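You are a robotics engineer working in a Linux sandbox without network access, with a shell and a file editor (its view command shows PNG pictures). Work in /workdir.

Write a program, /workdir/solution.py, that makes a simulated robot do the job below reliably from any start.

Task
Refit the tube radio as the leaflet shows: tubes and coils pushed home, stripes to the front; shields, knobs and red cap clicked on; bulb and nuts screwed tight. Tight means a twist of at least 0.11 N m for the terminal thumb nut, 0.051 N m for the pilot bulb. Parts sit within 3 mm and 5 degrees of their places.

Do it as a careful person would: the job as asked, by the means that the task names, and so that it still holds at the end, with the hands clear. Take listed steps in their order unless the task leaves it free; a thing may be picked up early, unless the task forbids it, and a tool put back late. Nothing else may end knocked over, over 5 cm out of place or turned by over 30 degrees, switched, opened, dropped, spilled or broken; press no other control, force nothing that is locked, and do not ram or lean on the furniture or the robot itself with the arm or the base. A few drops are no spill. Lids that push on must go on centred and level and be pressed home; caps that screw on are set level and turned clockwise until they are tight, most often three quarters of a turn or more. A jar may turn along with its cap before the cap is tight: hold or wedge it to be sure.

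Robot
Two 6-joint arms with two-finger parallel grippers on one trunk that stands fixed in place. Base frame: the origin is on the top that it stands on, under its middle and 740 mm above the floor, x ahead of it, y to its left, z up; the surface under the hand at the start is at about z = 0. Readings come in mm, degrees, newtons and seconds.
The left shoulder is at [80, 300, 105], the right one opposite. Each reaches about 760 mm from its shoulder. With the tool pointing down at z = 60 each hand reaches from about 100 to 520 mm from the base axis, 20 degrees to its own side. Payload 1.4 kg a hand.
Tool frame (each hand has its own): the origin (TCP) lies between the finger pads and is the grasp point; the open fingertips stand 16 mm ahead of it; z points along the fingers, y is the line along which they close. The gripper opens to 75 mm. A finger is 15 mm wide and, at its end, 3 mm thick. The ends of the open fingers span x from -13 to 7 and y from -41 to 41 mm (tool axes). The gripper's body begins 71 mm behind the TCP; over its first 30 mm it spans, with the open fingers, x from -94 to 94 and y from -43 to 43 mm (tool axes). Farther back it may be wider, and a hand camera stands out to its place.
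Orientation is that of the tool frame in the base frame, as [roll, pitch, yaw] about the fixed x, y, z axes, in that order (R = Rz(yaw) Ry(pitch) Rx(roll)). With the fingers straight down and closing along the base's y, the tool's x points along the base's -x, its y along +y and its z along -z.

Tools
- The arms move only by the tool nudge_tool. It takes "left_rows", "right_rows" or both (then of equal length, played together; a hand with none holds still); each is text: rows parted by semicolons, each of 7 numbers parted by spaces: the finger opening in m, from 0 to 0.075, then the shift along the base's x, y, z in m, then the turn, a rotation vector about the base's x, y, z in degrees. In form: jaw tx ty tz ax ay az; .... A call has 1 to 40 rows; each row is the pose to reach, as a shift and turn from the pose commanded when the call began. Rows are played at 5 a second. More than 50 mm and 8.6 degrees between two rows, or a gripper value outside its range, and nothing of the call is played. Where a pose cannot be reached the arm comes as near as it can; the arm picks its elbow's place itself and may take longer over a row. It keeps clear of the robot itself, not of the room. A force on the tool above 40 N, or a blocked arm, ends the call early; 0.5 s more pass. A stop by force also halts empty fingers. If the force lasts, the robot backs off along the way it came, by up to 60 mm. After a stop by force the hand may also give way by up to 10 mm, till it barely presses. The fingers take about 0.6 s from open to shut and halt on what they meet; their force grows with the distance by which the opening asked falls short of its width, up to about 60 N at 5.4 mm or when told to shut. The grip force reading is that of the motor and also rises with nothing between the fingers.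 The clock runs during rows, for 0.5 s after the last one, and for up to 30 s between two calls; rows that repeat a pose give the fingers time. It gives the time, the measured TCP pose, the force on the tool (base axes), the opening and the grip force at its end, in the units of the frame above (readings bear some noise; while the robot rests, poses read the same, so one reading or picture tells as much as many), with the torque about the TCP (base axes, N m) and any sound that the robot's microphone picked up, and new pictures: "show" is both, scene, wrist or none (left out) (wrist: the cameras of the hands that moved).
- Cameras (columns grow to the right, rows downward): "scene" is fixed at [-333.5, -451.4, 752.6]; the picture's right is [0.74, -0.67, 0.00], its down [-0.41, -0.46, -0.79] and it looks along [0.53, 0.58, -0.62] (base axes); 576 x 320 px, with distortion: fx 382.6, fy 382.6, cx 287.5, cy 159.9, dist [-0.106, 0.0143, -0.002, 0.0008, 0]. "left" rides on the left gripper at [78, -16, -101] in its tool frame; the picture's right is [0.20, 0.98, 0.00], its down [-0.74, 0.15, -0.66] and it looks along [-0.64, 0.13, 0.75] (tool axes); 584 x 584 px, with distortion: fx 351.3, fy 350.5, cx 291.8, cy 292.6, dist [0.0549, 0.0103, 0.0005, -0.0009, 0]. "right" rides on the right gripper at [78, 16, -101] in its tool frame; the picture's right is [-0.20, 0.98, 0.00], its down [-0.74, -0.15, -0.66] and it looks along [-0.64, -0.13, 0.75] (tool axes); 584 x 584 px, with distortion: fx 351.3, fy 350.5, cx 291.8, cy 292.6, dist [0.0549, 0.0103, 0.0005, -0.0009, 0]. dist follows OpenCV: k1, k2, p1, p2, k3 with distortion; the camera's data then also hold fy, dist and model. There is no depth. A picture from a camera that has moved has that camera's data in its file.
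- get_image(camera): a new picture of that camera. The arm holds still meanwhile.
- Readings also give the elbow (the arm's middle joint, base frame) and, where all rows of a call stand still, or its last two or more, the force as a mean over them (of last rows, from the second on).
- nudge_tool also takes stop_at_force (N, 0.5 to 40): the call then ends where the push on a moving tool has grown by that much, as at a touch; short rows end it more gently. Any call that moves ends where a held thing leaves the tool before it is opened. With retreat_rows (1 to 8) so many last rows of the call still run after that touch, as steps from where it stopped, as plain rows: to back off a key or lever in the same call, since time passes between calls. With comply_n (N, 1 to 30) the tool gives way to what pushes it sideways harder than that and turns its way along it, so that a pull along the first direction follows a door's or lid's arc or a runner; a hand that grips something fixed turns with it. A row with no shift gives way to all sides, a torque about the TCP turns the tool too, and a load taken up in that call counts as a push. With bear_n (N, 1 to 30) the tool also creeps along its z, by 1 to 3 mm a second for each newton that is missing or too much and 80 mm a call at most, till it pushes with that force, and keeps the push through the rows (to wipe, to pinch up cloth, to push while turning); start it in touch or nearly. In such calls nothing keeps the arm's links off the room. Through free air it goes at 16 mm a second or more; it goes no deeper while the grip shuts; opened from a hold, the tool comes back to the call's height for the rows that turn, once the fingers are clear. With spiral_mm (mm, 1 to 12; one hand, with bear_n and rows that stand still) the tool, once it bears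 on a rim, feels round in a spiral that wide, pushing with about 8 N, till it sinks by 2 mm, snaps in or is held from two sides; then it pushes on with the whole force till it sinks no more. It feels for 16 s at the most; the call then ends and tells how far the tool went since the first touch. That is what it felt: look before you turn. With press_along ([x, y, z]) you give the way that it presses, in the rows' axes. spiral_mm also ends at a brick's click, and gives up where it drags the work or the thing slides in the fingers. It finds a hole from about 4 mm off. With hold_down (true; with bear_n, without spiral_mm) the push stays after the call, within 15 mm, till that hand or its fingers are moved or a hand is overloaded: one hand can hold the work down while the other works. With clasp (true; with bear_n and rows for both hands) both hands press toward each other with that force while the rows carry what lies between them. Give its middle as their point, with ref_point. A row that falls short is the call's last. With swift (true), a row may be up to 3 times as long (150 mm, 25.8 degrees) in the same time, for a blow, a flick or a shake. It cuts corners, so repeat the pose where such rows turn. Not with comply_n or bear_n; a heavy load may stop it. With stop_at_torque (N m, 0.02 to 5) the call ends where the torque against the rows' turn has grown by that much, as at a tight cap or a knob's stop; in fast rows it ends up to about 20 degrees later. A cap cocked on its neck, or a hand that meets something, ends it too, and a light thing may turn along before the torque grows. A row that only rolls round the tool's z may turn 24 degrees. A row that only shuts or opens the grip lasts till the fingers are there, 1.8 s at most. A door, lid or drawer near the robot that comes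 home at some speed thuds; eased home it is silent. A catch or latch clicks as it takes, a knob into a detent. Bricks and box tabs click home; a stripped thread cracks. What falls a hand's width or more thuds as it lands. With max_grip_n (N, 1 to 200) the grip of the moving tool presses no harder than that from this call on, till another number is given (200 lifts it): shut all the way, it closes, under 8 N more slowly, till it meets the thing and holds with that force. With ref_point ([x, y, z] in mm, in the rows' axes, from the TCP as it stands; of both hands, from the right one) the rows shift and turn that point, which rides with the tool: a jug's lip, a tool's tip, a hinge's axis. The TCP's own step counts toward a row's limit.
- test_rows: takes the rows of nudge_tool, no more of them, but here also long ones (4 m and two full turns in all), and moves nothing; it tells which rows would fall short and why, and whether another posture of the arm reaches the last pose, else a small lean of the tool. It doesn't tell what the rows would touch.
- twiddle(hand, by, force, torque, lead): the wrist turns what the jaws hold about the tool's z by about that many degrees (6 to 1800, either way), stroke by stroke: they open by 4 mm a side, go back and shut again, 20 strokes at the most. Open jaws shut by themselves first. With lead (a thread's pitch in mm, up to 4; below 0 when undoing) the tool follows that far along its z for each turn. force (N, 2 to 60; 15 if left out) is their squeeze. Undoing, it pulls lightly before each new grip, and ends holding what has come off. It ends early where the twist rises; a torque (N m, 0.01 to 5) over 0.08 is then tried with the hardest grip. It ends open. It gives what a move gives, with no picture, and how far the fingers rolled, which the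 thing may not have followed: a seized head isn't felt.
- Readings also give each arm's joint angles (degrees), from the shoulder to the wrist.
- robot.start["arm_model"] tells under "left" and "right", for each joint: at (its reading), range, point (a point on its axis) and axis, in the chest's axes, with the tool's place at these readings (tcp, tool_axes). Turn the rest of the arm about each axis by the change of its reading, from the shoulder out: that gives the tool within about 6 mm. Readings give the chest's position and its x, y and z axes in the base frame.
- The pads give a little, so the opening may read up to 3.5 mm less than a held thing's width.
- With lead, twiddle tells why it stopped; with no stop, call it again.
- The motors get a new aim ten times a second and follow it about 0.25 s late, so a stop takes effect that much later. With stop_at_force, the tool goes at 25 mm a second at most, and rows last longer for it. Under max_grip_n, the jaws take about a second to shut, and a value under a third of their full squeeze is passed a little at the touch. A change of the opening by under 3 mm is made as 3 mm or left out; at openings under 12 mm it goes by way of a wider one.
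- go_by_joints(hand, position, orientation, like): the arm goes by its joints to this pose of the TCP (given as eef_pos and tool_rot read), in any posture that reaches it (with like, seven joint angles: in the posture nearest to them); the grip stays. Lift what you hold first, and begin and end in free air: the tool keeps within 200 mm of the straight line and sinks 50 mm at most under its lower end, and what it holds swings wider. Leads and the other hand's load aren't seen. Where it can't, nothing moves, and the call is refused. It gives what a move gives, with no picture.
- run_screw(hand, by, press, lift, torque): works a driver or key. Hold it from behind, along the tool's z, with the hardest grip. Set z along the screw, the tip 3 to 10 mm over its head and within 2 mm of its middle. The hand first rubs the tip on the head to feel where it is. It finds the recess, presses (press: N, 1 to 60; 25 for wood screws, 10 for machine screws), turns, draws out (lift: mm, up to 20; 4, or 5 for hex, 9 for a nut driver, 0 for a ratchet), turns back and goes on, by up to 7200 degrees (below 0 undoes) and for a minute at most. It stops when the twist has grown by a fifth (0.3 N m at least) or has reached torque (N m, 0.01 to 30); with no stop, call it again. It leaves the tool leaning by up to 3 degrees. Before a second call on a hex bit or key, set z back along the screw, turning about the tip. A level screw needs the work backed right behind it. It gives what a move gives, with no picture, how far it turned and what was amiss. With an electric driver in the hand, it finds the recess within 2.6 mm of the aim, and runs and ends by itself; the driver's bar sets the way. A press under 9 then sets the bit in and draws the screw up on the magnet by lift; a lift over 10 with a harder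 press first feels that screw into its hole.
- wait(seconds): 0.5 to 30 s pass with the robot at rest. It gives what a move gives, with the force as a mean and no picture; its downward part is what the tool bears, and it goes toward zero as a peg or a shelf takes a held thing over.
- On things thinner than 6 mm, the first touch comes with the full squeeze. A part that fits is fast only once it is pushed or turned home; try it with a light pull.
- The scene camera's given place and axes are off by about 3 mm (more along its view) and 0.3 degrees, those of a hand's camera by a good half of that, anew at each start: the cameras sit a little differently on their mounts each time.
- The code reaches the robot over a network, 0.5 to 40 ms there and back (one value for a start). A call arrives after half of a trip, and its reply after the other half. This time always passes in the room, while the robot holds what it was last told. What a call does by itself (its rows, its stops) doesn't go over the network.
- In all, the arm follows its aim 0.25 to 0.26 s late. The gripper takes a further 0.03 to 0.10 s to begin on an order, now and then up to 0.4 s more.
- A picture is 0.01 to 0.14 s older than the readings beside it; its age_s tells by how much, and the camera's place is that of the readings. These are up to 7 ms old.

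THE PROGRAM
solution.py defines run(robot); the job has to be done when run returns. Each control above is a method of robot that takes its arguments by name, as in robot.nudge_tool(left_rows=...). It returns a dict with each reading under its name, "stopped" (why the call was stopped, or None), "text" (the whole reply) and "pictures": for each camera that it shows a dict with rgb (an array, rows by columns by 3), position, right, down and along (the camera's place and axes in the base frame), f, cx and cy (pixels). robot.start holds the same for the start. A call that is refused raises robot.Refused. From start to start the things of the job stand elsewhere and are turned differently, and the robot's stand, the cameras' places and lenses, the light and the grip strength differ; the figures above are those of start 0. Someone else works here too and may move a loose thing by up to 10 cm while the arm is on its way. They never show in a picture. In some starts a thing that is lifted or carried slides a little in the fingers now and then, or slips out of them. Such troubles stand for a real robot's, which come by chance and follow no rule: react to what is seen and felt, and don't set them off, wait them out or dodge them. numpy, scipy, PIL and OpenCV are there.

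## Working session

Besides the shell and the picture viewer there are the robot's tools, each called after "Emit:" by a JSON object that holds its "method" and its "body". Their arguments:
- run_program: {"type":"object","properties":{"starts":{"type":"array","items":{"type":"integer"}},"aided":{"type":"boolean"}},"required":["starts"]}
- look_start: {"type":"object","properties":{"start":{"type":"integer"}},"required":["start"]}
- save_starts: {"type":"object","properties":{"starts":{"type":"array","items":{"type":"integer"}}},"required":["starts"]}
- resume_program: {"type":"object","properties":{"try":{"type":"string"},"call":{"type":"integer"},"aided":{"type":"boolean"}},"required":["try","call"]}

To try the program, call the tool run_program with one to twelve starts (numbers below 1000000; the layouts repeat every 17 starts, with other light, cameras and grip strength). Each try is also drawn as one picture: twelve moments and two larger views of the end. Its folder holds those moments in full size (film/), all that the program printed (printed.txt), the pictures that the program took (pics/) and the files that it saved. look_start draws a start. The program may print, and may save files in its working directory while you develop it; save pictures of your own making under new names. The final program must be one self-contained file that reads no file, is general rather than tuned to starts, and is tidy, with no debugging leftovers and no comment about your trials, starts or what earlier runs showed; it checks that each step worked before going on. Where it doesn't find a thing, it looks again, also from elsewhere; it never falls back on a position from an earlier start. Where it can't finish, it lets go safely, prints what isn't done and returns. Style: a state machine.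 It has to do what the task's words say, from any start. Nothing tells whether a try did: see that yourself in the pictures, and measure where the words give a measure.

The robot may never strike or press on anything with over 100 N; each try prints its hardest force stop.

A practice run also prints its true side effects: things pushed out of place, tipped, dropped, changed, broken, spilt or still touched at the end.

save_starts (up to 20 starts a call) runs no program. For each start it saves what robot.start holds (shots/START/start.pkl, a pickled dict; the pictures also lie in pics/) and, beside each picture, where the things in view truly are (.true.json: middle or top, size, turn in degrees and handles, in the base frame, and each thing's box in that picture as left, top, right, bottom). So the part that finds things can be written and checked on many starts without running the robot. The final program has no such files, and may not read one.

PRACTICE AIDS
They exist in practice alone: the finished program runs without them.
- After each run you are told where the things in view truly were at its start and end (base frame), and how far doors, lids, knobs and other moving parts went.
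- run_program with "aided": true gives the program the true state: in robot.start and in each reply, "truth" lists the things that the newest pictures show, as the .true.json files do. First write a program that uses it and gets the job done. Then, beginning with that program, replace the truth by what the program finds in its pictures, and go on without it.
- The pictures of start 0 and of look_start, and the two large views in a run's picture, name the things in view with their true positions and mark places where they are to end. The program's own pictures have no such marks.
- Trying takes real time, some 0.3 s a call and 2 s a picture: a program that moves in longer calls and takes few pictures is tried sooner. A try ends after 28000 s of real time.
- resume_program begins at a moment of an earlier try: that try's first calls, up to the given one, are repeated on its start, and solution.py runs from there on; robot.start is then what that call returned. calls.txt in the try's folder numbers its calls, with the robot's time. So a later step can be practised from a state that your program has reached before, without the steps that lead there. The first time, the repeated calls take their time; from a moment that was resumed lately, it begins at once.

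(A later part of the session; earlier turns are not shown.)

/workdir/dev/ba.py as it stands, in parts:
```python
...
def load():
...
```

```bash
cd /workdir/src; cat 25_contours* 40_vision* 42_plate*; cd ../dev; cat build.py hook.py kk.py hook3.py ed.py s1.py sec.sh
```

```text
# ---------------------------------------------------------------------------------- contours
# A contour is a tuple of arrays: points, tangents, outward directions, and the colour classes
# on their inner and outer side.

TABLE_GREEN = np.array([100.0, 135.0, 110.0])
# Ranges of hue, saturation and brightness once the table has its usual green. They may overlap.
COLOURS = {'table': ((118, 160), (0.17, 0.4), (42, 230)),
           'wood': ((31, 48), (0.33, 0.55), (68, 999)),
           'red': ((-18, 16), (0.42, 1), (50, 999)),
           'yellow': ((35, 62), (0.56, 1), (60, 999)),
           'blue': ((200, 290), (0.2, 1), (35, 999)),
           'brown': ((-15, 35), (0.2, 0.8), (20, 130)),
           'brass': ((38, 90), (0.52, 1), (35, 999)),
           'copper': ((-60, 29), (0.2, 1), (45, 999)),
           'dark': ((-60, 300), (0, 1), (0, 66)),
           'grey': ((-60, 300), (0, 0.165), (45, 999)),
           'pale': ((-60, 118), (0, 0.3), (80, 999)),
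           'white': ((-60, 300), (0, 0.2), (140, 999))}


@lru_cache(None)
def bits(names):
    return sum(1 << [*COLOURS, 'any'].index(name) for name in names.split())


def circle(radius, height, inner, outer, count, centre=(0, 0)):
    angles = np.arange(count) * 360 / count
    return (ring(radius, height, angles) + (*centre, 0), ring(1, 0, angles + 90), ring(1, 0, angles),
            np.full(count, bits(inner)), np.full(count, bits(outer)))


def stroke(start, end, outward, inner, outer, count):
    along = np.subtract(end, start)
    return (start + np.outer((np.arange(count) + 1) / (count + 1), along), np.tile(along, (count, 1)),
            np.tile(outward, (count, 1)), np.full(count, bits(inner)), np.full(count, bits(outer)))


def joined(contours):
    return tuple(np.concatenate(column) for column in zip(*contours))


def only(contour, keep):
    return tuple(column[keep] for column in contour)
# ---------------------------------------------------------------------------------- pictures

def camera_pose(data):
    axes = np.array([data['right'], data['down'], data['along']], float).T
    return pose(data['position'], Rotation.from_matrix(axes).as_matrix())


def white_balance(pictures):
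    """Gains that give the table its usual green in one camera's pictures."""
    pixels = np.concatenate([rgb[::4, ::4].reshape(-1, 3) for rgb in pictures]).astype(float)
    red, green, blue = pixels.T
    table = (green ** 2 > 1.3 * red * blue) & (green > np.maximum(red, blue)) & (green > 50)
    return TABLE_GREEN / np.median(pixels[table], 0) if table.sum() > 200 else np.ones(3)


class View:
    """A picture of a hand camera, with the colour classes of all that the hand leaves free."""

    def __init__(self, data, model, joints, width, gains):
        self.model, self.joints, self.width = model, joints, width
        self.focus, self.centre = np.array([data['f'], data['fy']]), np.array([data['cx'], data['cy']])
        self.distortion, self.rgb = data['dist'], data['rgb']
        self.place()
        self.classify(gains)

    def place(self):
        self.camera = self.model.tool(self.joints) @ self.model.mount()
        self.eye = self.camera[:3, 3]

    def classify(self, gains):
        smooth = cv2.GaussianBlur(self.rgb.astype(np.float32), (0, 0), 0.7) * np.float32(gains)
        hsv = cv2.cvtColor(smooth, cv2.COLOR_RGB2HSV)
        hsv[..., 0] = (hsv[..., 0] + 60) % 360 - 60
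        self.classes = np.full(hsv.shape[:2], bits('any'), np.uint16)
        for name, ranges in COLOURS.items():
            self.classes[cv2.inRange(hsv, *np.array(ranges, float).T.copy()) > 0] |= bits(name)
        hulls = [list(itertools.product((-95, 10), (-70, 70), (-90, -58)))]
        for side in (-1, 1):
            hulls.append([(x, side * (self.width / 2 + y), depth) for depth in (16, -22, -38, -52, -68)
                          for x in finger_section(depth)[:2] for y in (0, finger_section(depth)[2])])
        for hull in hulls:
            seen = placed(inverse(self.model.mount()), hull)
            corners = cv2.convexHull(np.int32(seen[:, :2] / seen[:, 2:] * self.focus + self.centre))
            cv2.fillConvexPoly(self.classes, corners, 0)
            cv2.polylines(self.classes, [corners], True, 0, 5)

    def project(self, points):
        seen = (points - self.eye) @ self.camera[:3, :3]
        flat = np.clip(seen[..., :2] / np.maximum(seen[..., 2:], 1e-3), -2, 2)
        square = np.sum(flat ** 2, -1, keepdims=True)
        k1, k2, p1, p2 = self.distortion[:4]
        scale = 1 + square * (k1 + k2 * square) + 2 * flat @ [[p2], [p1]]
        return (flat * scale + square * (p2, p1)) * self.focus + self.centre

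    def classes_at(self, pixels):
        """Zero where a pixel is outside the picture or shows the hand."""
        column, row = np.moveaxis(np.rint(pixels).astype(int), -1, 0)
        rows, columns = self.classes.shape
        inside = (row >= 0) & (row < rows) & (column >= 0) & (column < columns)
        return self.classes[row * inside, column * inside] * inside

    def sees(self, points, blocks):
        seen = self.classes_at(self.project(points)) > 0
        seen[seen] = in_sight(points[seen], self.eye, blocks)
        return seen

    def edges(self, frame, contour, reach):
        """Seek the edge across each contour point, up to reach pixels away.

        Gives how each point moves with a twist of the frame and with the contour's growth, how
        far off its edge is, and how sure that edge is.
        """
        points, tangents, outward, inner, outer = contour
        points = placed(frame, points)
        pixels = self.project(points)
        slope = np.stack([self.project(points + step) - pixels for step in np.eye(3) / 100], -1) * 100
        normal = unit(turned(slope @ frame[:3, :3], tangents))[:, ::-1] * (1, -1)
        normal *= np.sign(np.sum(normal * turned(slope @ frame[:3, :3], outward), -1))[:, None]
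        offsets = np.arange(-reach - 2.5, reach + 2.6, 0.5)
        across = np.float32(pixels[:, None] + offsets[:, None] * normal[:, None])
        colours = cv2.remap(self.rgb, across, None, cv2.INTER_CUBIC).astype(float)
        classes = self.classes_at(across)
        step = length(colours[:, 7:-3] + colours[:, 6:-4] - colours[:, 4:-6] - colours[:, 3:-7])
        before, after = classes[:, :-10], classes[:, 10:]
        fits = (before & inner[:, None] > 0) * 0.7 + 0.3
        fits *= ((after & outer[:, None] > 0) & (after & inner[:, None] == 0)) * 0.5 + 0.5
        peaks = (step >= np.roll(step, 1, 1)) & (step >= np.roll(step, -1, 1))
        peaks[:, [0, -1]] = False
        sure = peaks * fits * step / (step + 30) * (before > 0) * (after > 0)
        best = np.argmax(sure * (1 - 0.3 * np.abs(offsets[5:-5]) / reach), 1)
        low, top, high = (step[np.arange(len(best)), (best + i) % step.shape[1]] for i in (-1, 0, 1))
        miss = offsets[best + 5] + 0.25 * (high - low) / np.maximum(2 * top - high - low, 1e-3)
        shift, lever = np.einsum('ni,nij->nj', normal, slope), points - frame[:3, 3]
        change = np.c_[shift, np.radians(np.cross(lever, shift)), np.sum(lever * shift, 1)]
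        seen = (classes[:, len(offsets) // 2 - 5] > 0) & (classes[:, len(offsets) // 2 + 5] > 0)
        return change[seen], miss[seen], sure[np.arange(len(best)), best][seen]


def in_sight(points, eyes, blocks):
    """Whether no block stands between points and eyes."""
    shares = np.linspace(0.14, 0.9, 24 if blocks else 1)[:, None] ** 2
    rays = points[..., None, :] + (eyes - points)[..., None, :] * shares
    return clearance(np.insert(rays, 3, 0, -1), blocks, 0.1) > 0


@dataclass
class Match:
    frame: np.ndarray
    covariance: np.ndarray
    found: float  # contour points that have their edge
    share: float  # ... as a share of those in view


def match_edges(views, contour_of, frame, spread, reaches, noise=1.0, start=np.zeros(6)):
    """Move a frame till its contour lies on the edges of the pictures.

    The columns of spread are the twists by which the frame may be off, one deviation each.
    The contour's size may be a little off too, and blur may swell it.
    """
    spread = np.c_[spread, np.zeros((6, 2))]
    state = np.linalg.lstsq(spread, start, rcond=None)[0]
    for reach in reaches:
        now = twisted(frame, spread @ state)
        contours = [(view, contour_of(now, view)) for view in views]
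        edges = [view.edges(now, contour, reach) for view, contour in contours if len(contour[0])]
        if not edges:
            return Match(frame, spread @ spread.T, 0, 0)
        change, miss, sure = (np.concatenate(column) for column in zip(*edges))
        change = np.c_[change[:, :6] @ spread[:, :-2], 0.012 * change[:, 6], np.full(len(miss), 0.5)]
        step, state[-2:] = np.zeros_like(state), 0
        for scale in np.geomspace(reach, max(0.9, reach / 4), 5):
            weight = sure / (1 + ((miss - change @ step) / scale) ** 2) ** 2 / noise ** 2
            normal = change.T * weight @ change + np.eye(len(state))
            step = np.linalg.solve(normal, change.T @ (weight * miss) - state)
        state = state + step
    found = np.sum(np.minimum(1, 2.5 * sure) * (np.abs(miss - change @ step) < 1.2))
    return Match(twisted(frame, spread @ state), spread @ np.linalg.solve(normal, spread.T),
                 found, found / max(len(miss), 1))


def agreement(view, points, colours):
    """For each point: 1 if it shows one of its colours, -1 if another, 0 if it is not seen."""
    classes = view.classes_at(view.project(points))
    return (classes & colours > 0) * 2.0 - (classes > 0)


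def search(score, frame, spread, rounds=4, count=600):
    """The best of many random frames round the given one, closing in round by round."""
    random = np.random.default_rng(0)
    best = np.zeros(spread.shape[1])
    for scale in 1.3 * 0.55 ** np.arange(rounds):
        states = best + scale * random.normal(size=(count, len(best))) * (np.arange(count) > 0)[:, None]
        twists = states @ spread.T
        frames = pose(frame[:3, 3] + twists[:, :3], from_rotvec(twists[:, 3:]) @ frame[:3, :3])
        scores = score(frames) - 0.002 * np.sum(states ** 2, 1)
        best = states[np.argmax(scores)]
    return twisted(frame, spread @ best)
# ------------------------------------------------------------------ the print on the chassis

DISCS = (('red', -4, 140), ('dark', -4, 70), ('yellow', -4, 0), ('dark', -4, -70),
         ('blue', -4, -140), ('brown', 64, 130), ('brown', 64, 55), ('white', 64, -25))


@lru_cache(None)
def plate_contour():
    contours = []
    for colour, x, y in DISCS:
        if colour != 'dark':
            contours.append(circle(21.3, 0, colour, 'grey', 60, (x, y)))
        arrow = np.array([(x - 22.2, y, 0), (x - 28.2, y + 3.5, 0), (x - 28.2, y - 3.5, 0)])
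        contours += [stroke(a, b, a + b - 2 * arrow.mean(0), 'white', 'grey', 3)
                     for a, b in zip(arrow, np.roll(arrow, 1, 0))]
    return joined(contours)


def plate_score(views, frames):
    """How well the coloured discs are where these frames of the chassis would have them."""
    spots = np.concatenate([ring(13, 0, np.arange(0, 360, 90)) + (x, y, 0) for _, x, y in DISCS])
    colours = np.repeat([bits(colour) for colour, _, _ in DISCS], 4)
    points = spots @ np.swapaxes(frames[:, :3, :3], 1, 2) + frames[:, None, :3, 3]
    return sum(np.maximum(agreement(view, points, colours), -0.3).mean(1) for view in views)


def find_chassis(views):
    x, y, yaw = np.mgrid[180:520:12, -500:500:12, -24:25:8].reshape(3, -1)
    frames = pose(np.c_[x, y, np.full(len(x), PLATE_HEIGHT)], rot(2, yaw))
    scores = np.max([plate_score([view], frames) for view in views], 0) - np.abs(yaw) / 100
    return frames[np.argmax(scores)] if scores.max() > 0.25 else None


def match_plate(view, chassis, blocks):
    """Where the camera must be, to judge by the plate's print."""
    spread = np.linalg.cholesky(view.model.doubt(view.joints))
    plate = inverse(view.camera) @ chassis
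    contour = plate_contour()
    points, tangents, outward, *colours = only(
        contour, in_sight(placed(chassis, contour[0]), view.eye, blocks))
    contour = (placed(plate, points), tangents @ plate[:3, :3].T, outward @ plate[:3, :3].T, *colours)
    start, reaches = np.zeros(6), (5, 3, 2)
    if length(length(spread) * [1, 1, 1, 4, 4, 4]) > 2.5:
        rough = search(lambda frames: plate_score([view], frames @ plate), view.camera, spread, 5, 1500)
        start, reaches = twist_between(view.camera, rough), (20, 12, 8) + reaches
    match = match_edges([view], lambda *_: contour, view.camera, spread * 3, reaches, start=start)
    match.frame = view.camera @ inverse(match.frame) @ view.camera
    return match


def learn_from_plate(view, chassis, blocks):
    """Improve an arm's calibration by one picture of the plate, if enough of it shows."""
    match = match_plate(view, chassis, blocks)
    if match.found > 60 and match.share > 0.6:
        view.model.learn(view.joints, match.frame, match.covariance)
        view.place()


def table_walls(views, margin):
    """Blocks that begin a margin beyond the back and the sides of the green table."""
    x, y = np.arange(0, 1200, 10), np.arange(-1400, 1400, 10)
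    spots = np.stack(np.broadcast_arrays(x[:, None], y, 0), -1)
    green = sum(np.maximum(agreement(view, spots, bits('table')), -0.5) for view in views) > 0
    green = ndimage.label(ndimage.binary_opening(green, np.ones((3, 3))))[0]
    sizes = np.bincount(green.ravel())
    green = (green > 0) & (sizes[green] > 250)
    back, (right, left) = x[green.sum(1) > 8][-1], y[green.sum(0) > 8][[0, -1]]
    return [Block(pose(), (back + margin, -2000, -500), (2000, 2000, 1500)),
            Block(pose(), (120, max(left + margin, 420), -500), (2000, 2000, 1500)),
            Block(pose(), (120, -2000, -500), (2000, min(right - margin, -420), 1500))]
import glob,sys
src='\n\n'.join(open(f).read() for f in sorted(glob.glob('/workdir/src/*.py')))
open('/workdir/dev/sol.py','w').write(src)
if len(sys.argv)>1:
    extra=[] if sys.argv[1]=='final' else sys.argv[1:]
    open('/workdir/solution.py','w').write(src+''.join('\n\n'+open('/workdir/dev/'+e+'.py').read() for e in extra))
import pickle, time, os
np.set_printoptions(precision=1, suppress=True, linewidth=170)
cv2.setNumThreads(0)
F = open('log.txt', 'w'); PICS = open('views.pkl', 'wb'); TR = {}; TAG = ['']; NV = [0]
def pr(*a): print(*a, file=F, flush=True)
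_look = Arm.look
def look(a):
    v = _look(a); r = a.reply; p = dict(r['pictures'][a.hand]); v.truth = r.get('truth') or []
    for t in v.truth: TR[t['name'], tuple(t['centre'])] = t
    p['png'] = cv2.imencode('.png', p.pop('rgb'))[1]
    pickle.dump(dict(tag=TAG[0], hand=a.hand, joints=a.joints.copy(), width=a.width, pic=p, truth=v.truth, mount=a.model.given_mount, values=a.model.values, gains=a.gains, clock=r['clock']), PICS); PICS.flush()
    v.number = NV[0]; NV[0] += 1
    return v
Arm.look = look
K = {k.name: k for k, _ in STEPS}; K['terminal thumb nut'] = NUT; K['red bulb cap'] = CAP
WW = [np.eye(4)]; JOB = [None]; T0 = time.time()
def f1(x): return re.sub(r' +', ' ', np.array2string(np.asarray(x, float), precision=1, suppress_small=True, separator=' ')).replace('[ ', '[').replace(' ]', ']')
def after(cls, name):
    def deco(g):
        f = getattr(cls, name)
        def w(s, *a, **k):
            pre = (s.hold.copy(), s.target.copy(), s.anchor.copy()) if hasattr(s, 'hold') else None; r = f(s, *a, **k); g(s, r, pre, *a, **k); return r
        setattr(cls, name, w)
    return deco
def clock(): return round(max(a.reply['clock'] for a in JOB[0].bench.arms))
LASTV = [None]
@after(Arm, 'look')
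def _(a, v, pre): LASTV[0] = v
def truth_of(kind, frame):
    t = [t for t in LASTV[0].truth if K.get(t['name']) is kind]
    if not t: return ''
    m = placed(frame, kind.middle); t = min(t, key=lambda t: length(placed(WW[0], t['centre'])-m))
    return f"T{f1(placed(WW[0], t['centre'])-m)} y{t['yaw']:.0f}/{wrapped(heading(frame[:3,0])-90):.0f} t{t['tilt']}/{angle_between(frame[:3,2],UP):.0f}"
HELD = open('held.pkl', 'wb')
def keep(k, F): pickle.dump((LASTV[0].number, k.name, F), HELD); HELD.flush()
@after(Grip, 'measure')
def _(g, m, pre, v):
    pr('  meas', v.number, f1(twist_between(inverse(pre[0]), inverse(g.hold))), f'{m.share:.2f}/{m.found:.0f}', truth_of(g.kind, g.frame), 'SLIP'*bool(length((inverse(pre[2])-inverse(g.anchor))[:3, 3]) > .01)); keep(g.kind, g.frame)
@after(Grip, 'refit')
def _(g, s, pre, *a): pr('  refit', LASTV[0].number, f1(twist_between(pre[1], g.target)), f'{s:.2f}', g.part.stripe_seen, truth_of(g.kind, g.target)); keep(g.kind, g.target)
@after(Grip, 'line_up')
def _(g, r, pre, *a): pr('  line', f1(r), 'trim', f1(g.arm.trim), clock())
@after(Grip, 'sight')
def _(g, r, pre, home): pr('  plate', f1(twist_between(home, g.target)))
@after(Grip, 'push')
def _(g, r, pre, f): pr('   push', f, f1(twist_between(g.target, g.frame)[:5]), f1(g.arm.force), g.arm.heard)
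@after(Grip, 'feel')
def _(g, r, pre, h, reach): pr('  feel', reach, f1(twist_between(g.target, g.frame)[:3]))
@after(Grip, 'close')
def _(g, r, pre, *a): pr('  close', f1(twist_between(inverse(pre[0]), inverse(g.hold))), g.arm.width, 'trim', f1(g.arm.trim))
@after(Arm, 'send')
def _(a, r, pre, aims, **k):
    if 'stop_at_torque' in k: g = JOB[0].grip; pr('   stroke', LASTV[0].number, len(aims), f'h {g.height:.1f} w {a.width}', a.torque.tolist(), r[:18], truth_of(g.kind, g.target))
    elif r: pr('  STOP', a.hand, r[:200], f1(a.joints), f1(a.force))
    if a.reply.get('heard'): pr('  heard', a.reply['heard'])
@after(Arm, 'refused_leg')
def _(a, r, pre, w):
    if r is not None: pr('  refused', a.hand, f1(w[r]), f1(w[r+1]))
@after(Bench, 'gauge')
def _(b, r, pre, p, home, v): pr('  gauge', v.number, r and round(r, 1), truth_of(p.kind, home)); keep(p.kind, shifted(home, (r or 0)*UP))
@after(Bench, 'look_at')
def _(b, v, pre, t, *a, **k): pr('   look', f1(t), v and (v.number, v.model.hand, f1(v.eye-t)))
@after(Bench, 'inspect')
def _(b, p, pre, old):
    pr('  insp', LASTV[0].number, f'{old.sureness:.2f}', p and (round(float(p.sureness), 2), f1(p.middle-old.middle), truth_of(p.kind, p.frame))); keep(old.kind, (p or old).frame)
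@after(Bench, 'seek_stripe')
def _(b, r, pre, p): pr('  stripe', LASTV[0].number, p.stripe_seen, truth_of(p.kind, p.frame))
@after(Bench, 'find_radio')
def _(b, r, pre):
    T = pickle.load(open('/workdir/dev/LAY.pkl', 'rb'))[int(os.getcwd().split('start')[1]) % 17]
    c = [t['centre'] for t in T if t['name'] == 'radio chassis'][0]; WW[0] = b.chassis@inverse(pose((c[0]+2, c[1], 50))); WW.append(T)
OLD = [[]]
@after(Bench, 'take_stock')
def _(b, r, pre, *a):
    def err(p): return min([length(placed(WW[0], t['centre'])-p.middle) for t in WW[1] if K.get(t['name']) is p.kind])
    def name(p): return ''.join(w[:3] for w in p.kind.name.split())+f'{p.sureness*100:.0f}'+(f'!{f1(p.middle.round())}' if err(p) > 9 else '')+'^'*bool(p.frame[2, 2] < -.7)
    pr('  stock', *['+'+name(p) for p in b.parts if p not in OLD[0]], *['-'+name(p) for p in OLD[0] if p not in b.parts], 'missing', [k.name for k in b.missing()]); OLD[0] = list(b.parts)
class Pk(pickle.Pickler):
    def persistent_id(s, o):
        if isinstance(o, tuple) and len(o) == 2 and isinstance(o[0], Kind): return f'STEPS[{STEPS.index(o)}]'
        if isinstance(o, Kind): return f'K[{o.name!r}]'
        if o is JOB[0].robot: return 'ROBOT'
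        if isinstance(o, View): return 'None'
        if isinstance(o, type) and globals().get(o.__name__) is o: return o.__name__
NS = [0]; LIMIT = [6000, 14]
def wrap_state(name):
    f = getattr(Job, name)
    def w(j):
        JOB[0] = j; TAG[0] = name; t = time.process_time()
        if name in ('choose', 'plan'):
            NS[0] += 1; os.makedirs('st', exist_ok=True)
            for a in j.bench.arms: a.reply = {k: v for k, v in a.reply.items() if k != 'pictures'}
            with open(f'st/{NS[0]}.pkl', 'wb') as o: Pk(o).dump((j, WW))
        pr(f' {name.upper()}', f's{NS[0]}'*(name in ('choose', 'plan')), max(a.reply['clock'] for a in j.bench.arms), f'real {time.time()-T0:.0f} cpu {t:.0f}')
        if time.time()-T0 > LIMIT[0] or sum(j.troubles.values()) > LIMIT[1]: pr('ABORT'); return State.DONE
        try: r = f(j)
        except Exception as e: pr('TROUBLE', name, j.step and j.kind.name, repr(e)[:200]); raise
        if name == 'plan' and j.grip: h = j.grip.hold; pr('MOVE', j.kind.name, clock(), f'cost {COST[0]:.1f}', j.grip.arm.hand, 'pitch', round(np.degrees(np.arctan2(-h[2, 0], -h[2, 2]))), f1(j.part.middle), '->', f1(j.goal[:3, 3]), j.to_socket, f'cpu {time.process_time()-t:.1f}')
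        if name == 'check' and r is State.CHOOSE: pr('DONE', len(j.done), j.kind.name, clock(), j.part.fast, truth_of(j.kind, j.home))
        if name == 'survey': b = j.bench; pickle.dump((b.chassis, {a.hand: (a.model.values, a.model.covariance) for a in b.arms}, []), open('cal.pkl', 'wb')); pr('stand', f1((b.stand-WW[0])[:2, 3]), 'clutter', [(f1(c.frame[:2, 3]), f1(c.half[:2])) for c in b.clutter], 'leaflet', f1(b.fixtures[-1].half), 'holders', [f1(h.half[:2]) for h in b.holders])
        return r
    setattr(Job, name, w)
for s_ in State:
    if s_.name != 'DONE': wrap_state(s_.name.lower())
COST = [0]
@after(Planner, 'next_move')
def _(p, r, pre): COST[0] = r[0]
def load_job(path, robot):
    class U(pickle.Unpickler):
        def persistent_load(s, i): return robot if i == 'ROBOT' else eval(i)
    j, w = U(open(path, 'rb')).load(); WW[:] = w; j.bench.views = []; JOB[0] = j
    return j
import glob
def _f(f): return glob.glob(f'/workdir/src/{f}*')[0] if str(f).isdigit() else '/workdir/'+f
def sub(f,a,b,c=1):
    f=_f(f);s=open(f).read(); assert a in s,(f,a); open(f,'w').write(s.replace(a,b,c))
def between(f,a,z,b):
    f=_f(f);s=open(f).read(); i=s.index(a); j=s.index(z,i) if z else len(s); open(f,'w').write(s[:i]+b+s[j:])
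import sys,os,pickle,time,glob
sys.path.insert(0,'/workdir/dev');import fake
os.makedirs('/tmp/f',exist_ok=True);os.chdir('/tmp/f')
for f in ('sol','hook','kk','hook3'): exec(compile(open(f'/workdir/dev/{f}.py').read(),f,'exec'))
def pr(*a): print(*a)
class R(fake.Fake):
    def test_rows(s,**k): return {'text':''}
def job(run,n=None):
    run=run.replace('_','_start');n=n or len(glob.glob(f'/workdir/runs/{run}/st/*'))
    return load_job(f'/workdir/runs/{run}/st/{n}.pkl',R(0))
sec() { awk -v a="$2" -v n="$3" '$0~a{f=1} f{print; if(++c>=n) exit}' /workdir/runs/$1/log.txt | sed -e 's/ real.*//' -e 's/ cpu.*//' | awk '/^   push/{gsub(/[][]/," ");s=s" "$2":"$3","$4","$5 ($11?"("$11")":"");next} s{print "   push"s;s=""} {print}' | grep -v "^  plate" | cut -c1-${W:-170}; }
```

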